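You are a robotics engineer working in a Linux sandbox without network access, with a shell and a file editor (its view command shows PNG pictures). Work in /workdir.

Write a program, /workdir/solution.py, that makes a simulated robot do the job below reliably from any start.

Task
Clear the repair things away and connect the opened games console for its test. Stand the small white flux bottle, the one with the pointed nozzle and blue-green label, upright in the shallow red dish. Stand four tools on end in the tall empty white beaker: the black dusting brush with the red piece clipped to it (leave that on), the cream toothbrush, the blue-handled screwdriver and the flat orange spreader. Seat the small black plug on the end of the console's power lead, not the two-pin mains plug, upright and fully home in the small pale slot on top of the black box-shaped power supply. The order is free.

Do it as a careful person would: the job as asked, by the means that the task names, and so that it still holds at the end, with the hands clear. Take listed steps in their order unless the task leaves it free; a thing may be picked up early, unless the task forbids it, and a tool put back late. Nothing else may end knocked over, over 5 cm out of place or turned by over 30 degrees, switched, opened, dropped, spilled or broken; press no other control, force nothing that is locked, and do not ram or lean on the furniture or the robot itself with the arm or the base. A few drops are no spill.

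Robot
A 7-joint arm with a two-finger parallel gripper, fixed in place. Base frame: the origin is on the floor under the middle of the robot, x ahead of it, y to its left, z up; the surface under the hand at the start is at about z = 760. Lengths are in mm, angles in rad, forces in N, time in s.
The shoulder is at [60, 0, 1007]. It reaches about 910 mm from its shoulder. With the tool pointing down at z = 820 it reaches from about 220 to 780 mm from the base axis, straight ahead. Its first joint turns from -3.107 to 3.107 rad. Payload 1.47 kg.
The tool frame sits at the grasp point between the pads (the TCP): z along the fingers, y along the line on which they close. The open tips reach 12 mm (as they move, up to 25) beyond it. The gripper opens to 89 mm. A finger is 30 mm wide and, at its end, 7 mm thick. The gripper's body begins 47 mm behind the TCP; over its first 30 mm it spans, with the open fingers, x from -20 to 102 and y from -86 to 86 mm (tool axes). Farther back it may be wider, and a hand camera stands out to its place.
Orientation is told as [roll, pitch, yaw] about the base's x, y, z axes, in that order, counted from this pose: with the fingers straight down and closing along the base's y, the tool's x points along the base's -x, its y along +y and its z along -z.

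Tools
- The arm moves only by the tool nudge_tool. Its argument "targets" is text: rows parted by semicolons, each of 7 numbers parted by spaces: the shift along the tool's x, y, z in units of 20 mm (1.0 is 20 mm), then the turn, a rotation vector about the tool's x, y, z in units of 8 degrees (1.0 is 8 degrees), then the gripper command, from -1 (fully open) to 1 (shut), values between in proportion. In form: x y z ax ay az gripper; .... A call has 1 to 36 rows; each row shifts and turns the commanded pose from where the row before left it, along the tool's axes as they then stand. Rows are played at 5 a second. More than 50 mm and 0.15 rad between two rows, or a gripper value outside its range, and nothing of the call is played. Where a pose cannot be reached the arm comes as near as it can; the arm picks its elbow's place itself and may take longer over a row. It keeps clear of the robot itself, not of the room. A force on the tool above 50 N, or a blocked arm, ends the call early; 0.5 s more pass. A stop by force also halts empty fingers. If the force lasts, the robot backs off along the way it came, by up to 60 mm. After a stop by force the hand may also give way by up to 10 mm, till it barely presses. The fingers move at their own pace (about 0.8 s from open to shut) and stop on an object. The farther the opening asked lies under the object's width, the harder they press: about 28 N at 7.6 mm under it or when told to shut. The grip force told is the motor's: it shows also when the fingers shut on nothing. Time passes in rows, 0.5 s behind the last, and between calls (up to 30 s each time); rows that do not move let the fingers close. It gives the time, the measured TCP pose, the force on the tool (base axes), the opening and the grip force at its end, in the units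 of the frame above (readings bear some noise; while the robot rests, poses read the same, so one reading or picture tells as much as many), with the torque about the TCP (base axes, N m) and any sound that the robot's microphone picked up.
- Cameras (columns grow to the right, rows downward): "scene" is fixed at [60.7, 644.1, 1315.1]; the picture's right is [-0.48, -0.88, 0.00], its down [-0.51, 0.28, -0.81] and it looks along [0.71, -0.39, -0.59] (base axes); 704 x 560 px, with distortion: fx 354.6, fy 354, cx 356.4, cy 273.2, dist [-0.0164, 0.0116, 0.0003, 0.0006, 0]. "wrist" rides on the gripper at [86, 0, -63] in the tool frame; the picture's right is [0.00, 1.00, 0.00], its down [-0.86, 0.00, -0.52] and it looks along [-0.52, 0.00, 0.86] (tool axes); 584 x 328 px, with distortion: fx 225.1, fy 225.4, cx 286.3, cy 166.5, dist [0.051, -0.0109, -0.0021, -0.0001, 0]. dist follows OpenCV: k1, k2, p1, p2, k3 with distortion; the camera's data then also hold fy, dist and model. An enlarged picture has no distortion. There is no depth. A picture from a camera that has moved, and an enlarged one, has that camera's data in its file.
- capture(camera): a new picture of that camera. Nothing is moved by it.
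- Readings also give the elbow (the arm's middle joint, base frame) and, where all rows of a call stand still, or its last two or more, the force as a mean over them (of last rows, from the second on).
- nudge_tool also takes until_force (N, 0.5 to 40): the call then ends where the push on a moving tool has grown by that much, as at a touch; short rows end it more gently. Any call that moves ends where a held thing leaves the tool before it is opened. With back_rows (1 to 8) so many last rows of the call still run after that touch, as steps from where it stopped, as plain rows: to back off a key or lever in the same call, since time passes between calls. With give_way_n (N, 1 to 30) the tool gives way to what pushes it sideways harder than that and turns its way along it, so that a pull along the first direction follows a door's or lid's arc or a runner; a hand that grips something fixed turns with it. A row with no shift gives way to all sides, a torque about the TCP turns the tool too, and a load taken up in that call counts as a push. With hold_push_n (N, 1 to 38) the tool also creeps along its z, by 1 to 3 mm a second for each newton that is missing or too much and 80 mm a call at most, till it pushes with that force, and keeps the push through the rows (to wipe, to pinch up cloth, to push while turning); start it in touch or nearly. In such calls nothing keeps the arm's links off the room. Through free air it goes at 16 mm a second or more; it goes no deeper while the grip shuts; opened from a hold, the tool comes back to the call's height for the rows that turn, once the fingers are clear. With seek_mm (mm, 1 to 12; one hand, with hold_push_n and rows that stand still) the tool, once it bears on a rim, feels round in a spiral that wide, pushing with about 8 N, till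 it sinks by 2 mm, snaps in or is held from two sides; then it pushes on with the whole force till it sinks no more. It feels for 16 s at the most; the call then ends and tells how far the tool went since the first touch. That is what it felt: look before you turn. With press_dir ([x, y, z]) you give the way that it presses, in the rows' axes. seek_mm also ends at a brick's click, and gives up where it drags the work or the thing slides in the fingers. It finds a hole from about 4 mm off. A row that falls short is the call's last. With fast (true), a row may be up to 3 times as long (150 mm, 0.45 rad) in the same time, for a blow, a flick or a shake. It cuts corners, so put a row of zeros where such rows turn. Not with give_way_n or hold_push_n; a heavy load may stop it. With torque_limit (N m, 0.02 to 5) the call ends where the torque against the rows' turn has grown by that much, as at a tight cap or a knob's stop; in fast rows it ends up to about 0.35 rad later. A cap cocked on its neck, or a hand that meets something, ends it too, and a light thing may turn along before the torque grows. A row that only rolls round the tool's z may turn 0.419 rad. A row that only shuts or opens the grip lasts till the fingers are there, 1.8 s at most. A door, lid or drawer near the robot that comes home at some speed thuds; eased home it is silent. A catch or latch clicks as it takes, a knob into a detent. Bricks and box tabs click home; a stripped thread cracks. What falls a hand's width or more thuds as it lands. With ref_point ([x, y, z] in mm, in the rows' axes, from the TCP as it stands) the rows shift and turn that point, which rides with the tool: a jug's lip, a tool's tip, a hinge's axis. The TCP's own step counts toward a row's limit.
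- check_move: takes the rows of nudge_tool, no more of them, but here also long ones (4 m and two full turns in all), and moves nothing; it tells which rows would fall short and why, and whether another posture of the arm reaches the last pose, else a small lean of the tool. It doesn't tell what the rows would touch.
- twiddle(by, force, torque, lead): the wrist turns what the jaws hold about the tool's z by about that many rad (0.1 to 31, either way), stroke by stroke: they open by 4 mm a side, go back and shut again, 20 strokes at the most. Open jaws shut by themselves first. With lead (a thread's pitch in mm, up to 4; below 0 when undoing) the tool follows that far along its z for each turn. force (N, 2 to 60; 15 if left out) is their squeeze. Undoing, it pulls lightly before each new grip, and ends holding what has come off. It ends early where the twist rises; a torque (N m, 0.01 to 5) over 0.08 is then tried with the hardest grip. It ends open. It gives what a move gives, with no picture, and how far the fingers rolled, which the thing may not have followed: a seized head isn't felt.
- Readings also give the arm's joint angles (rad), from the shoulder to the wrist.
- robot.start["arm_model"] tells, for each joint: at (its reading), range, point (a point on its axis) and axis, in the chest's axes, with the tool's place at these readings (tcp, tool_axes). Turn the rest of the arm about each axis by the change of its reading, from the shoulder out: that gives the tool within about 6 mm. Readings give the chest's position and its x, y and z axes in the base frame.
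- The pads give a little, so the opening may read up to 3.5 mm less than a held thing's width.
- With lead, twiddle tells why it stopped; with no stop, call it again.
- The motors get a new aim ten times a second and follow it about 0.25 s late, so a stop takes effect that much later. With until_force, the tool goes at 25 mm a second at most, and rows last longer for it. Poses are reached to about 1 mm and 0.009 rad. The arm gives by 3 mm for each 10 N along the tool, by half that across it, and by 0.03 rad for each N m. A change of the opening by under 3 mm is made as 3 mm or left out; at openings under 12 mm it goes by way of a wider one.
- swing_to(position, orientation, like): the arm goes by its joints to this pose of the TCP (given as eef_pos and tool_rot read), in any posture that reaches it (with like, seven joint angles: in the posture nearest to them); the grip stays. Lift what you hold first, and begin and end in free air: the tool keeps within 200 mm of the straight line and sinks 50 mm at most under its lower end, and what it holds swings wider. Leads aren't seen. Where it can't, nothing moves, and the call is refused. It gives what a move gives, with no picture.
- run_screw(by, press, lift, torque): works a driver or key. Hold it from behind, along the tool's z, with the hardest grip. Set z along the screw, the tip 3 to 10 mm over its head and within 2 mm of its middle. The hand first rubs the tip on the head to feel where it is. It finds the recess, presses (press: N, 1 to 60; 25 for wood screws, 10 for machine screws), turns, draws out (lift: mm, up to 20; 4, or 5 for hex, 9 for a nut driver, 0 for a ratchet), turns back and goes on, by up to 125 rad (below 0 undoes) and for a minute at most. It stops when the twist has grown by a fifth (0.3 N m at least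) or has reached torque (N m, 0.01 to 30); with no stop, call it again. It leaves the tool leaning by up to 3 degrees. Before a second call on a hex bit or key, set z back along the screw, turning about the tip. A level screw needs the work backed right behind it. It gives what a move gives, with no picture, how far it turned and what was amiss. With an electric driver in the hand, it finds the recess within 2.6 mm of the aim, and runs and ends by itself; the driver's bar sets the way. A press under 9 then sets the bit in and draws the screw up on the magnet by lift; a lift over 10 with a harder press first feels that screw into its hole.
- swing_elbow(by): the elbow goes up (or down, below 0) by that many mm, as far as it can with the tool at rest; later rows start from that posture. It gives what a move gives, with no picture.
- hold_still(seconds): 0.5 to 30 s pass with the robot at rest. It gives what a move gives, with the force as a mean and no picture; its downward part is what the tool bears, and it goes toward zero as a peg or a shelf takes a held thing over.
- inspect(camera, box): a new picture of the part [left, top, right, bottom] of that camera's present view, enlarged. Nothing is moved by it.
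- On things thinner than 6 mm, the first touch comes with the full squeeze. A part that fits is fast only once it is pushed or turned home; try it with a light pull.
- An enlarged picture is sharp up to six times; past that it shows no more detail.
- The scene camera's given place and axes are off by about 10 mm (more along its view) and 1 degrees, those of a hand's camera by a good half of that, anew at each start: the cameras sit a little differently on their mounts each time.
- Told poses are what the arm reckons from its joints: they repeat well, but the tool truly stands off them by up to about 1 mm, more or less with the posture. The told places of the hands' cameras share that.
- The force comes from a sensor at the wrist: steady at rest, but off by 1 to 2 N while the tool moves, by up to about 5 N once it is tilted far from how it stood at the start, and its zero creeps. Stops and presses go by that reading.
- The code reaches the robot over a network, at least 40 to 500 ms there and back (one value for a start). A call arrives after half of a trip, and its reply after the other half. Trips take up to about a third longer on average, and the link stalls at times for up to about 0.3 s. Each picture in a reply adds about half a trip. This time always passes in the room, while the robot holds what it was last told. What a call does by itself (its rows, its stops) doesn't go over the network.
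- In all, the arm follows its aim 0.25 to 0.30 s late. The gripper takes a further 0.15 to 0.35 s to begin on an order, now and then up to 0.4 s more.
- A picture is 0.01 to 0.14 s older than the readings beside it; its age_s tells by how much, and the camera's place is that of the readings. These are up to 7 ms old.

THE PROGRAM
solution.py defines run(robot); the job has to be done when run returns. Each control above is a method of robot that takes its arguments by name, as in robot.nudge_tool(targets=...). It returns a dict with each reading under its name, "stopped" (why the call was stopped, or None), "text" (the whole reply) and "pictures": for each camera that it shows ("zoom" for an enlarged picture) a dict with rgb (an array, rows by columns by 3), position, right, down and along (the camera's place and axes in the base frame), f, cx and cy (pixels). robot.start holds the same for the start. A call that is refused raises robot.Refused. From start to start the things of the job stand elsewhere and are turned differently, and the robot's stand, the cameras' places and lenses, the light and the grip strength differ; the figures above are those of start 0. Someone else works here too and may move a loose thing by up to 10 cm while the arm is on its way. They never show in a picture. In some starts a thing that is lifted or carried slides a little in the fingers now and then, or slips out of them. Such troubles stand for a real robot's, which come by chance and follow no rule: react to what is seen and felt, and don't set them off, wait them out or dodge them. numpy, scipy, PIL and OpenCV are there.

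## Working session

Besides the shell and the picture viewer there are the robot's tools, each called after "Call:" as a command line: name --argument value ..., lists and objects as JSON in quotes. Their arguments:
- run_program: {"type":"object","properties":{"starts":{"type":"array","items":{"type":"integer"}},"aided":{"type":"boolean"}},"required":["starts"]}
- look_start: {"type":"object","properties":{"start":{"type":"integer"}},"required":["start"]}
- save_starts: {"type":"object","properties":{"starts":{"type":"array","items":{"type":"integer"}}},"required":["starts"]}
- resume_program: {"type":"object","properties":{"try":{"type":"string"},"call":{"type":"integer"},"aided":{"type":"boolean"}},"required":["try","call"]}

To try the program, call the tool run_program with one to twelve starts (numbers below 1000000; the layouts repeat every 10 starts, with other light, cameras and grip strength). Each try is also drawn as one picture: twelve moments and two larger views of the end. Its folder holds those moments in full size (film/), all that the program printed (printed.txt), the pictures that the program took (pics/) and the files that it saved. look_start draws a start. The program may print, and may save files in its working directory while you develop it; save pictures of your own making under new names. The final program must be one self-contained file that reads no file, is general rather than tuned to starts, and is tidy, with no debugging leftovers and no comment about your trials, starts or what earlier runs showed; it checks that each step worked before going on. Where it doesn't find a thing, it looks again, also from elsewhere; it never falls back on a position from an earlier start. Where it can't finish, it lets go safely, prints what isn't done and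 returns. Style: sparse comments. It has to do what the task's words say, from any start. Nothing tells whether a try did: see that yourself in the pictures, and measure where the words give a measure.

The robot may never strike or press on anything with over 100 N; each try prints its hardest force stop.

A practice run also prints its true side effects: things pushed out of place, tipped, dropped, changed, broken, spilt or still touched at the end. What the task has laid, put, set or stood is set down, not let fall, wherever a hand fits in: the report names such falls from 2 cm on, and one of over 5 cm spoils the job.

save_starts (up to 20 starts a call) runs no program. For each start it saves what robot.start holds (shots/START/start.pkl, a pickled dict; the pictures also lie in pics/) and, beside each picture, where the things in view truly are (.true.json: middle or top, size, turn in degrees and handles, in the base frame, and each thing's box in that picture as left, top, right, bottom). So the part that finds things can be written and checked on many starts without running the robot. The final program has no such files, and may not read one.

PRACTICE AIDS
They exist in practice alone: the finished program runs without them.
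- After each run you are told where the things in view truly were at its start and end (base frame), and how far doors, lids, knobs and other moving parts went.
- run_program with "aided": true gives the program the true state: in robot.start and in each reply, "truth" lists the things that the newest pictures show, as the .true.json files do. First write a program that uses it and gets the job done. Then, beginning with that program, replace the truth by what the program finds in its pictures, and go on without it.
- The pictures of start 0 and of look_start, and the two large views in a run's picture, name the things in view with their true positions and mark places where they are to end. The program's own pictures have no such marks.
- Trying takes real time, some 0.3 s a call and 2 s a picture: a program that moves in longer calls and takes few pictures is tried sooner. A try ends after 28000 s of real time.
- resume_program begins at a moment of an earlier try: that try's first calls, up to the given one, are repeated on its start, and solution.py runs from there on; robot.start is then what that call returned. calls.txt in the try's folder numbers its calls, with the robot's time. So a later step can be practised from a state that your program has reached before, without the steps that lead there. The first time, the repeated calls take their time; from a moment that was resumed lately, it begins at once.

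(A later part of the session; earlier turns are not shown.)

```bash
cd /workdir; ls dev dev/src; wc -l dev/src/*.py dev/solution_023.py; cat dev/build.sh; cat dev/src/00_base.py dev/src/10_view.py
```

```text
dev:
build.sh
ends.py
exp_core.py
kin.py
lab.py
lg.sh
lib0.py
mont.py
overlay.py
p1.py
p2.py
p3.py
p4.py
rect.py
show.py
solution_023.py
src
src_018b
src_020
sub.py
sum.sh
t1.py
t10.py
t11.py
t12.py
t13.py
t14.py
t15.py
t16.py
t17.py
t18.py
t19.py
t2.py
t20.py
t21.py
t22.py
t23.py
t24.py
t25.py
t3.py
t4.py
t5.py
t6.py
t7.py
t8.py
t8b.py
t9.py
tab.py
x_collect.py
x_data.py
x_drop.py

dev/src:
00_base.py
10_view.py
20_things.py
22_bench.py
24_arm.py
28_plans.py
30_job.py
    79 dev/src/00_base.py
   177 dev/src/10_view.py
   235 dev/src/20_things.py
    86 dev/src/22_bench.py
   299 dev/src/24_arm.py
   122 dev/src/28_plans.py
   445 dev/src/30_job.py
  1443 dev/solution_023.py
  2886 total
#!/bin/bash
cd /workdir
if [ "$1" = final ]; then cat dev/src/*.py > solution.py; else cat dev/src/*.py dev/overlay.py $1 > solution.py; fi
python3 -m pyflakes solution.py 2>/dev/null | head; wc -l solution.py
"""Stand the repair tools in the beaker and the flux bottle in the dish, and plug the console in.

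Lengths are in mm and angles in rad. Places are in the base frame unless a name says otherwise.
"""
from contextlib import contextmanager, suppress
from dataclasses import dataclass, replace
from itertools import combinations, product

import cv2
import numpy as np
from scipy import ndimage
from scipy.optimize import least_squares
from scipy.spatial import cKDTree
from scipy.spatial.transform import Rotation

DEG = np.pi / 180
UP = np.array([0., 0., 1.])
TABLE = 760.
SHOULDER = np.array([60., 0., 1007.])

OPEN = 89.
TOOL_DOWN = np.diag([-1., 1., -1.])
CAMERA = np.array([86., 0., -63.])
CAMERA_AXES = np.array([[0., 1., 0.], [-.8558, 0., -.5174], [-.5174, 0., .8558]]).T


class Trouble(Exception):
    """A step did not work out."""


class Refusal(Trouble):
    """The robot did not take a call, and nothing moved."""


def unit(v):
    return v / np.linalg.norm(v, axis=-1, keepdims=True)


def heading(angle):
    return np.stack([np.cos(angle), np.sin(angle), np.zeros_like(angle, float)], -1)


def bearing(v):
    return np.arctan2(v[1], v[0])


def wrap(angle):
    return (angle + np.pi) % (2 * np.pi) - np.pi


def apart(a, b):
    return np.hypot(a[0] - b[0], a[1] - b[1])


def at_height(p, z):
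    return np.array([p[0], p[1], z], float)


def turn(vector):
    return Rotation.from_rotvec(vector).as_matrix()


def turn_between(a, b):
    axis = np.cross(a, b)
    sine = np.linalg.norm(axis)
    return turn(axis / max(sine, 1e-9) * np.arctan2(sine, a @ b))


def hand(azimuth, tilt=0., roll=0.):
    """Tool axes with the camera on the side `azimuth` and the fingers tilted towards that side."""
    ahead = heading(azimuth)
    x = np.cos(tilt) * ahead + np.sin(tilt) * UP
    z = np.sin(tilt) * ahead - np.cos(tilt) * UP
    return turn(roll * ahead) @ np.stack([x, np.cross(z, x), z], 1)


def tip_reach(gap):
    """How far the finger tips stand beyond the TCP."""
    return np.sqrt(55 ** 2 - (35.5 - (OPEN - gap) / 2) ** 2) - 29.9


# ---------------------------------------------------------------- pictures

WOOD = np.array([.33, .31])


def ramp(x, zero, one):
    return np.clip((x - zero) / (one - zero), 0, 1)


def band(x, low, high, soft):
    return ramp(x, low - soft, low + soft) * ramp(x, high + soft, high - soft)


# Colour classes over log(red / green), log(green / blue) and log brightness relative to the bench.
COLOURS = {
    'wood': lambda a, b, v: band(a, .21, .47, .03) * band(b - a, -.14, .1, .03) * ramp(v, .75, .55),
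    'bench': lambda a, b, v: band(a, .25, .43, .03) * band(b - a, -.1, .04, .03),
    'grey': lambda a, b, v: band(a, -.15, .2, .07) * band(b - a, -.12, .2, .04),
    'pale': lambda a, b, v: band(a, -.1, .21, .05) * band(b - a, -.1, .2, .04) * ramp(v, -.35, .1),
    'straw': lambda a, b, v: band(a, -.05, .21, .04) * ramp(b - a, .11, .22),
    'cream': lambda a, b, v: COLOURS['straw'](a, b, v) * ramp(v, 0, .4),
    'orange': lambda a, b, v: ramp(a, .27, .36) * ramp(b, .4, .52) * ramp(b - a, -.15, 0) * ramp(v, -.4, -.1),
    'sheen': lambda a, b, v: (ramp(a - .45 * b, -.06, -.01) * ramp(b, .2, .3) * ramp(b - a, -.15, 0)
                              * ramp(v, .35, .55)),
    'glossy orange': lambda *tone: np.maximum(COLOURS['orange'](*tone), COLOURS['sheen'](*tone)),
    'red': lambda a, b, v: ramp(a, .2, .4) * ramp(b - a, -.12, -.28),
    'blue': lambda a, b, v: ramp(b, .05, -.2) * ramp(b - a, -.03, -.18),
    'teal': lambda a, b, v: ramp(a, -.05, -.3) * band(b, -.35, .2, .06),
    'label': lambda *tone: np.maximum(COLOURS['grey'](*tone), COLOURS['teal'](*tone)),
    'black': lambda a, b, v: COLOURS['grey'](a, b, v) * ramp(v, .7, .2),
    'other': lambda *tone: 1 - COLOURS['wood'](*tone),
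    'dark': lambda a, b, v: (np.maximum(COLOURS['black'](a, b, v), .6 * COLOURS['other'](a, b, v))
                             * (.3 + .7 * ramp(v, 0, -.75))),
    'light': lambda a, b, v: v,
}


class View:
    """A picture with its camera, and with colours measured against the bench top."""

    def __init__(self, picture, tool_axes, white=None):
        self.rgb = picture['rgb']
        self.focal = np.array([picture['f'], picture.get('fy', picture['f'])])
        self.centre = np.array([picture['cx'], picture['cy']])
        self.dist = np.array(picture.get('dist', np.zeros(5)), float)
        self.told_place = np.array(picture['position'], float)
        self.told_axes = np.array([picture[k] for k in ('right', 'down', 'along')], float).T
        self.mount = tool_axes @ CAMERA_AXES
        self.correct(np.zeros(6))
        self.clear = np.ones(self.rgb.shape[:2], np.uint8)
        self.maps = {}
        logs = np.log(cv2.GaussianBlur(self.rgb.astype(np.float32), (0, 0), .6) + 2)
        self.tone = np.stack([logs[..., 0] - logs[..., 1], logs[..., 1] - logs[..., 2], logs[..., 1]])
        self.white = self._white_balance(white)
        self.tone -= self.white[:, None, None].astype(np.float32)

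    def correct(self, error):
        self.place = self.told_place + self.mount @ error[:3]
        self.axes = turn(self.mount @ error[3:]) @ self.told_axes

    def cover(self, solids):
        """A mask of the picture that is 1 on these convex solids."""
        mask = np.zeros_like(self.clear)
        for corners in solids:
            cv2.fillConvexPoly(mask, cv2.convexHull(np.round(self.project(corners)).astype(np.int32)), 1)
        return mask

    def hide(self, solids):
        self.clear &= 1 - self.cover(solids)
        self.maps = {}

    def _white_balance(self, known):
        tone = self.tone[:, ::3, ::3].reshape(3, -1)
        chroma = WOOD if known is None else WOOD + known[:2]
        for radius in (.14, .1, .06, .06) if known is None else (.06,):
            near = np.hypot(tone[0] - chroma[0], tone[1] - chroma[1]) < radius
            if near.mean() < .08:
                return np.array([0, 0, np.median(tone[2])]) if known is None else known
            chroma = np.median(tone[:2, near], axis=1)
        return np.append(chroma - WOOD if known is None else known[:2], np.median(tone[2, near]))

    def project(self, points, distort=True):
        local = (points - self.place) @ self.axes
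        depth = np.maximum(local[..., 2], 1)
        x, y = local[..., 0] / depth, local[..., 1] / depth
        if distort and self.dist.any():
            k1, k2, p1, p2, k3 = self.dist
            r = np.minimum(x * x + y * y, 3)
            x, y = (x * k + 2 * p1 * x * y + p2 * (r + 2 * x * x),
                    y * k + 2 * p2 * x * y + p1 * (r + 2 * y * y))
        return np.clip(np.stack([x, y], -1) * self.focal + self.centre, -1e4, 1e4)

    def sight(self, pixels):
        """Directions of pixels in the camera's axes."""
        flat = ((np.reshape(pixels, (-1, 1, 2)) - self.centre) / self.focal).astype(float)
        flat = cv2.undistortPoints(flat, np.eye(3), self.dist)[:, 0]
        return unit(np.column_stack([flat, np.ones(len(flat))]))

    def colour(self, name):
        if name not in self.maps:
            self.maps[name] = np.where(self.clear > 0, COLOURS[name](*self.tone), np.nan).astype(np.float32)
        return self.maps[name]

    def sample(self, name, points):
        """A colour class at these points, NaN where the picture does not show them."""
        pixels = self.project(points).astype(np.float32)
        count = pixels.size // 2
        rows = np.resize(pixels, (-(-count // 500), 500, 2))
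        values = cv2.remap(self.colour(name), rows, None, cv2.INTER_LINEAR, borderValue=np.nan)
        return values.ravel()[:count].reshape(pixels.shape[:-1])

    def outline(self, corners, count=48):
        """Points along the silhouette of a convex solid, and the outward directions there."""
        pixels = self.project(corners, distort=False)
        order = cv2.convexHull(pixels.astype(np.float32), returnPoints=False)[:, 0]
        order = np.append(order, order[0])
        lengths = np.linalg.norm(np.diff(pixels[order], axis=0), axis=1) + 1e-6
        places = np.interp((np.arange(count) + .5) / count * lengths.sum(),
                           np.append(0, np.cumsum(lengths)), np.arange(len(order)))
        edge = places.astype(int)
        along = corners[order[edge + 1]] - corners[order[edge]]
        points = corners[order[edge]] + along * (places - edge)[:, None]
        outward = unit(np.cross(along, points - self.place) + 1e-9)
        return points, outward * np.sign((outward * (points - corners.mean(0))).sum())


def finger_solids(gap, margin):
    tip = tip_reach(gap) + margin
    section = ((-margin, tip), (9 + margin, tip), (-margin, -42), (26 + margin, -32))
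    return [np.array([(x, side * (gap / 2 + y), z) for x in (-15 - margin, 15 + margin) for y, z in section])
            for side in (-1, 1)]


def camera_error(views):
    """Shift and turn of the hand camera on its mount, from features that overlapping views share."""
    sift, matcher = cv2.SIFT_create(2500, contrastThreshold=.015), cv2.BFMatcher()
    features, pairs = [], []
    for view in views:
        keys, codes = sift.detectAndCompute(cv2.cvtColor(view.rgb, cv2.COLOR_RGB2GRAY), view.clear)
        if len(keys) > 5:
            features.append((view, view.sight(np.array([key.pt for key in keys]) - .25), codes))
    for (one, rays, codes), (other, other_rays, other_codes) in combinations(features, 2):
        found = matcher.knnMatch(codes, other_codes, 2)
        found = np.array([(m.queryIdx, m.trainIdx) for m, n in found if m.distance < .8 * n.distance])
        if len(found) > 5:
            pairs.append((one, other, rays[found[:, 0]], other_rays[found[:, 1]]))
    if not pairs:
        raise Trouble('the pictures of the bench have nothing in common')

    def crossings(error):
        for view in views:
            view.correct(error)
        misses, heights = [], []
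        for one, other, a, b in pairs:
            a, b, base = a @ one.axes.T, b @ other.axes.T, other.place - one.place
            normal = np.cross(a, b)
            square = (normal ** 2).sum(1) + 1e-9
            misses.append(normal @ base / np.sqrt(square))
            heights.append(one.place[2] + a[:, 2] * (np.cross(base, b) * normal).sum(1) / square - TABLE)
        return np.concatenate(misses), np.concatenate(heights)

    error = np.zeros(6)
    for limit in (20, 8, 3, 2):
        miss, height = crossings(error)
        good = (np.abs(miss) < limit) & (height > -30) & (height < 180)
        level = np.median(height[good & (height < 2 * limit)])
        flat = good & (np.abs(height - level) < limit + 1)

        def residuals(e):
            m, h = crossings(e)
            return np.concatenate([m[good], h[flat] / 2, e[:3] / 5, e[3:] / .01])
        error = least_squares(residuals, error, loss='soft_l1', f_scale=.7, x_scale=[1] * 3 + [.002] * 3).x
    crossings(error)
    return error
```

```bash
cd /workdir; cat dev/src/20_things.py dev/src/22_bench.py
```

```text
# ---------------------------------------------------------------- things

def box(x0, x1, half_width, z0, z1):
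    return np.array(list(product((x0, x1), (-half_width, half_width), (z0, z1))), float)


def drum(*rings, x=0.):
    """An upright round solid from (radius, height) pairs."""
    circle = heading(np.arange(0, 360, 10) * DEG)
    return np.concatenate([circle * radius + [x, 0, z] for radius, z in rings])


def rod(z, *rings):
    """A lying round solid from (x, y, radius) triples."""
    circle = np.roll(heading(np.arange(0, 360, 30) * DEG), 1, axis=1)
    return np.concatenate([circle * radius + [x, y, z] for x, y, radius in rings])


@dataclass(eq=False)
class Shape:
    """Convex parts as (colour, weight, corners), over the bench top; the first is the one searched for."""
    name: str
    parts: list
    round: bool = False
    least: float = .45

    def balls(self):
        """Spheres (x, y, z, radius) that roughly fill it."""
        balls = []
        for _, _, corners in self.parts:
            low, high = corners.min(0), corners.max(0)
            radius = np.sort(high - low)[1] / 2
            reach = np.maximum((high - low) / 2 - radius, 0)
            count = int(reach.max() / 6) + 2
            balls += [(*((low + high) / 2 + reach * s), radius) for s in np.linspace(-1, 1, count)]
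        return np.array(balls)


@dataclass(eq=False)
class Sighting:
    shape: Shape
    place: np.ndarray
    axes: np.ndarray
    score: float = 0.

    @property
    def yaw(self):
        return bearing(self.axes[:, 0])

    def point(self, local):
        return self.place + np.asarray(local, float) @ self.axes.T

    def solids(self):
        return [self.point(corners) for _, _, corners in self.shape.parts]

    def balls(self):
        balls = self.shape.balls()
        return np.column_stack([self.point(balls[:, :3]), balls[:, 3]])

    def carried(self, p, axes):
        """From the axes of a tool at this pose into the base frame."""
        return replace(self, place=p + axes @ self.place, axes=axes @ self.axes)

    def held(self, p, axes):
        return replace(self, place=(self.place - p) @ axes, axes=axes.T @ self.axes)


BEAKER_RADIUS, BEAKER_HEIGHT, BEAKER_FLOOR = 47.5, 130., 4.
DISH_FLOOR = 4.
SUPPLY_HEIGHT, SOCKET = 48., np.array([61.5, 0., 48.])
BARREL_END, BARREL_LENGTH = np.array([0., 0., 2.]), 19.

BEAKER = Shape('beaker', [('grey', 1, drum((43, 0), (BEAKER_RADIUS, BEAKER_HEIGHT)))], True)
DISH = Shape('dish', [('red', 1, drum((31, 0), (40, 11), (43, 19)))], True)
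BOTTLE = Shape('flux bottle', [('label', 2, drum((17.5, 0), (17.5, 72), (13, 80), (12, 96))),
                               ('pale', 1, drum((17.5, 62), (17.5, 72), (12, 96), (2.5, 117)))], True)
SPREADER = Shape('spreader', [('glossy orange', 2, box(-62.5, 37.5, 5.3, 0, 8.5)),
                              ('glossy orange', 1, box(37.5, 62.5, 7.5, 0, 1.5))])
SCREWDRIVER = Shape('screwdriver', [('blue', 2, rod(7.5, (-65.5, 0, 5), (-60, 0, 7.5), (8, 0, 7))),
                                    ('other', 1, rod(7.5, (10.5, 0, 2), (65.5, 0, 1.5)))])
TOOTHBRUSH = Shape('toothbrush', [('cream', 2, rod(6, (-28, 0, 4.5), (-10, 0, 7), (65, 0, 7.5), (94, 0, 3.5))),
                                  ('cream', .5, rod(5, (-60, 0, 3.6), (-28, 0, 3.6))),
                                  ('grey', 1, box(-94, -66, 7, 7, 15))])
BRUSH = Shape('brush', [('red', 2, box(-33, -4.5, 33.5, 3, 16)),
                        ('grey', 1, box(-4.5, 4.5, 38.5, 1, 18)),
                        ('black', .5, rod(9, (5, -1, 7.5), (21, 0, 7.5), (48, 10, 7.5))),
                        ('black', .5, rod(9, (48, 10, 7.5), (98, 20, 4)))])
SUPPLY = Shape('power supply', [('grey', 1, box(-78, 78, 35, 0, SUPPLY_HEIGHT)),
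                                ('light', .5, drum((6, SUPPLY_HEIGHT), x=SOCKET[0]))], least=.35)
PLUG = Shape('plug', [('dark', 1, np.vstack([drum((5, 15), (5, 18.6), x=-3), rod(18, (19, 0, 3))]))], least=.42)

ON_ITS_SIDE = Sighting(BOTTLE, np.array([48, 0, 17.5]), turn([0, -np.pi / 2, 0]))
FALLEN_BOTTLE = Shape('flux bottle', [(colour, weight, ON_ITS_SIDE.point(corners))
                                      for colour, weight, corners in BOTTLE.parts], least=.6)


def mean_seen(values, axis, unseen=0.):
    seen = np.isfinite(values)
    count = seen.sum(axis)
    return np.where(count > 0, np.where(seen, values, 0).sum(axis) / np.maximum(count, 1), unseen)


def agreement(sighting, views, moves, pivot, margin):
    """For each small shift and turn: how much more the parts have their colours inside than outside."""
    turns = turn(moves[:, 3:]).transpose(0, 2, 1)
    total = np.zeros(len(moves))
    for colour, weight, corners in sighting.shape.parts:
        depth = np.sort(np.ptp(corners, axis=0))[:2].max() / 2 * .7
        steps = []
        for view in views:
            points, outward = view.outline(sighting.point(corners))
            pixel = np.linalg.norm(points[0] - view.place) / view.focal[0]
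            near = max(margin, pixel)
            offsets = np.array([-min(3 * near, depth), -min(near, depth / 1.5), 1.3 * near, 3 * near])
            probes = (points + offsets[:, None, None] * outward - pivot).reshape(-1, 3)
            values = view.sample(colour, probes @ turns + (pivot + moves[:, :3])[:, None]).reshape(len(moves), 4, -1)
            steps.append((values[:, :2].sum(1) - values[:, 2:].sum(1)) / 2)
        steps = np.hstack(steps)
        total += weight * np.nansum(steps, 1) / np.maximum(np.isfinite(steps).sum(1), 34)
    return total / sum(part[1] for part in sighting.shape.parts)


def refine(sighting, views, steps, shifts=np.eye(3)[:2], turns=(UP,), pivot=(0, 0, 0)):
    """Pattern search along some directions, and about some axes through a point of the thing."""
    size = max(np.abs(corners - pivot).max() for _, _, corners in sighting.shape.parts)
    freedoms = [(*shift, 0, 0, 0) for shift in shifts]
    freedoms += [(0, 0, 0, *(axis * 1.5 / size)) for axis in turns
                 if not (sighting.shape.round and abs(axis @ sighting.axes[:, 2]) > .9)]
    pattern = np.array(list(product((0, -1, 1), repeat=len(freedoms)))) @ np.array(freedoms, float)
    for step in steps:
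        for _ in range(4):
            centre = sighting.point(pivot)
            scores = agreement(sighting, views, pattern * step, centre, step)
            best = scores.argmax()
            shift, rotation = pattern[best, :3] * step, turn(pattern[best, 3:] * step)
            sighting = Sighting(sighting.shape, centre + shift + rotation @ (sighting.place - centre),
                                rotation @ sighting.axes, scores[best])
            if best == 0:
                break
    return sighting


def guesses(shape, views, low, high, level, count):
    """The likeliest places and yaws of a shape's first part within a level patch."""
    colour, _, corners = shape.parts[0]
    extent = np.ptp(corners[:, :2], axis=0)
    cell = np.clip(extent.min() / 4, 2, 6)
    middle = at_height((corners.min(0) + corners.max(0)) / 2, .75 * corners[:, 2].max())
    x, y = np.meshgrid(np.arange(low[0], high[0], cell), np.arange(low[1], high[1], cell), indexing='ij')
    grid = np.stack([x, y, np.full_like(x, level + middle[2])], -1)
    values = np.array([view.sample(colour, grid) for view in views])
    image = (np.nansum(values, 0) / (np.isfinite(values).sum(0) + .5)).astype(np.float32)
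    half = int(extent.max() * .6 / cell) + 5
    yaws = np.arange(0, np.pi, 4 if shape.round else min(extent.min() / extent.max(), .25))
    responses = []
    for yaw in yaws:
        inside = np.zeros((2 * half + 1,) * 2, np.uint8)
        flat = ((corners - middle) @ turn(UP * yaw).T)[:, 1::-1] / cell + half
        cv2.fillConvexPoly(inside, cv2.convexHull(np.round(flat).astype(np.int32)), 1)
        around = cv2.dilate(inside, np.ones((9, 9))) - cv2.dilate(inside, np.ones((3, 3)))
        responses.append(cv2.filter2D(image, -1, inside / inside.sum() - around / around.sum()))
    best, which = np.max(responses, 0), np.argmax(responses, 0)
    peaks = np.argwhere((best == ndimage.maximum_filter(best, half)) & (best > .12))
    peaks = sorted(map(tuple, peaks), key=lambda at: -best[at])[:count]
    return [Sighting(shape, at_height(grid[at] - turn(UP * yaw) @ middle, level), turn(UP * yaw)) for at in peaks
            for yaw in yaws[which[at]] + np.array([0] if shape.round else [0, np.pi])]


def best_of(starts, views, was=None, within=np.inf):
    """The best sighting that these guesses lead to, or None if there is no good one.

    An earlier sighting is a guess too, and where a thing's ends look alike it tells which way the thing points.
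    """
    def merit(seen):
        if was is None:
            return seen.score
        return (apart(seen.place, was.place) < within) * (seen.score + .08 * (seen.axes[:, 0] @ was.axes[:, 0] > .8))

    found = [refine(start, views, (3, 1.5, .8)) for start in (*starts, was) if start is not None]
    if not found:
        return None
    best = max(found, key=merit)
    ends = [best] if best.shape.round else [best, replace(best, axes=turn(UP * np.pi) @ best.axes)]
    best = max((refine(end, views, (3, 1.5, .8, .3)) for end in ends), key=merit)
    least = best.shape.least if was is None else min(best.shape.least, Shape.least)
    return best if min(best.score, merit(best)) > least else None


def find_near(was, view, within):
    starts = guesses(was.shape, [view], was.place - within - 70, was.place + within + 70, was.place[2], 5)
    return best_of(starts, [view], was, within)


def level_shifts(guess, reach, step):
    return guess + np.mgrid[-reach:reach:step, -reach:reach:step, :1].reshape(3, -1).T


def peak(centres, scores, least):
    return centres[scores > scores.max() - .03].mean(0) if scores.max() > least else None


def arcs(view, centres, radii, angles):
    """The picture's brightness along level arcs, by radius, centre and angle."""
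    return np.array([view.sample('light', centres[:, None] + heading(angles) * radius) for radius in radii])


def ring_centre(view, guess, reach):
    """The middle of the socket's pale ring, or None."""
    centres = level_shifts(guess, reach, .3)
    hole, inner, outer, top = arcs(view, centres, (2.3, 3.5, 5.4, 6.6), np.arange(0, 360, 10) * DEG)
    edges = [np.nansum(np.tanh(step / .2), 1) / 36 for step in (outer - top, inner - hole)]
    return peak(centres, np.abs(edges[0]) + edges[1], 1.2)


def barrel_centre(view, guess, ahead):
    """The middle of an end of the plug's barrel, which is darker than any shadow, from its edge `ahead`; or None."""
    centres = level_shifts(guess, 9, .3)
    centres = centres[np.abs((centres - guess) @ np.cross(UP, ahead)) < 3.5]
    light = arcs(view, centres, (2, 3.4, 4.8, 5.8), bearing(ahead) + np.arange(-65, 66, 5) * DEG)
    inside = light[:3].max(0)
    darkest = np.percentile(np.nan_to_num(inside), 10)
    edge = np.tanh((light[3] - inside) / .3) * ramp(inside - darkest, .5, .2)
    return peak(centres, np.nan_to_num(edge).mean(1), .2)


def rim_centre(view, guess):
    """The middle of the beaker's rim, which shows as a thin bright line, or None."""
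    centres, outward = level_shifts(guess, 16, 1), heading(np.arange(0, 360, 5) * DEG)
    across = 3.5 * unit(np.cross(guess + outward * BEAKER_RADIUS - view.place, np.cross(UP, outward)))
    rim, *sides = (view.sample('light', centres[:, None] + outward * (BEAKER_RADIUS - 1) + side * across)
                   for side in (0, -1, 1))
    ridge = np.tanh((rim - np.maximum(*sides)) / .08)
    return peak(centres, np.nansum(ridge, 1) / np.maximum(np.isfinite(ridge).sum(1), 25), .3)


# ---------------------------------------------------------------- room on the bench

class Bench:
    """Where the things of the job are, and how high everything else stands."""
    CELL = 8.
    CORNER = np.array([120., -500., TABLE + CELL / 2])
    SIZE = (112, 182, 28)
    LEVELS = (np.arange(SIZE[2]) + 1) * CELL
    LOW_CLUTTER = 90.

    def __init__(self):
        self.things = {}
        self.heights = np.zeros(self.SIZE[:2])
        self.inset = np.zeros(self.SIZE[:2])
        self.beaker_top = BEAKER_HEIGHT
        self.field = np.full(self.SIZE, 200.)
        self.hollow = None
        self.contents = np.zeros((0, 3))

    def carve(self, views):
        """Space is free wherever a camera sees the wood through it. Only pale things can be tall."""
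        grid = self._grid()
        wood, solid, pale = np.zeros((3, *self.SIZE), np.float32)
        for view in views:
            known = view.cover([corners for seen in self.things.values() for corners in seen.solids()])
            view.maps['bare'] = cv2.erode(np.nan_to_num(view.colour('wood')), np.ones((3, 3)))
            view.maps['clutter'] = view.colour('other') * (1 - cv2.dilate(known, np.ones((9, 9))))
            wood += view.sample('bare', grid) > .6
            clutter = view.sample('clutter', grid) > .5
            solid += clutter
            pale += clutter & (view.sample('pale', grid) > .5)
        filled = np.cumprod(wood == 0, axis=2) * (solid >= 2)
        filled *= (self.LEVELS <= self.LOW_CLUTTER) | (pale >= .75 * solid)
        heights = (filled * self.LEVELS).max(2) * (self.inset > self.CELL)
        self.heights = np.maximum(ndimage.grey_opening(heights, 2), np.minimum(heights, self.CELL))

    def _grid(self):
        return self.CORNER + np.moveaxis(np.indices(self.SIZE), 0, -1) * self.CELL

    def outline(self, views):
        """The bench top is the hull of the large patches of its wood."""
        level = self._grid()[:, :, 0]
        bare = mean_seen(np.array([view.sample('bench', level) for view in views]), 0) > .45
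        patches, _ = ndimage.label(ndimage.binary_opening(bare, np.ones((4, 4))))
        cells = np.argwhere((patches > 0) & (np.bincount(patches.ravel())[patches] > 120))
        top = np.zeros(self.SIZE[:2], np.uint8)
        if len(cells) > 3:
            cv2.fillConvexPoly(top, cv2.convexHull(cells[:, ::-1].astype(np.int32)), 1)
        self.inset = (ndimage.distance_transform_edt(top) - ndimage.distance_transform_edt(1 - top)) * self.CELL

    def regard(self, but=None, open_beaker=False):
        """Prepare distances to everything but the thing being handled."""
        heights = self.heights.copy()
        self.hollow = self.things[BEAKER].place if open_beaker else None
        for shape, seen in self.things.items():
            if shape is not but and not (shape is BEAKER and open_beaker):
                for corners in seen.solids():
                    cells = np.round((corners - self.CORNER)[:, 1::-1] / self.CELL).astype(np.int32)
                    top = self.beaker_top if shape is BEAKER else corners[:, 2].max() - TABLE
                    part = cv2.fillConvexPoly(np.zeros_like(heights), cv2.convexHull(cells), float(top))
                    heights = np.maximum(heights, part)
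        free = self.LEVELS - self.CELL / 2 > heights[..., None]
        self.field = ndimage.distance_transform_edt(free, self.CELL) - self.CELL / 2

    def _lookup(self, values, points):
        cells = np.moveaxis((points - self.CORNER) / self.CELL, -1, 0)
        return ndimage.map_coordinates(values, cells[:values.ndim], order=1, mode='nearest')

    def distance(self, points):
        beyond = np.maximum(points[..., 2] - TABLE - self.SIZE[2] * self.CELL, 0)
        distance = self._lookup(self.field, points) + .8 * beyond
        if self.hollow is not None:
            off = points - self.hollow
            wall = np.hypot(np.hypot(off[..., 0], off[..., 1]) - BEAKER_RADIUS + 1.5,
                            np.maximum(off[..., 2] - BEAKER_HEIGHT + 1.5, 0))
            distance = np.minimum(distance, wall - 1.5)
            near = np.hypot(off[..., 0], off[..., 1]) < BEAKER_RADIUS + 20
            if len(self.contents):
                distance[near] = np.minimum(distance[near], cKDTree(self.contents).query(off[near])[0] + 1)
        return distance

    def from_edge(self, points):
        """How far inside the bench top's edge these points lie."""
        return self._lookup(self.inset, points)
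```

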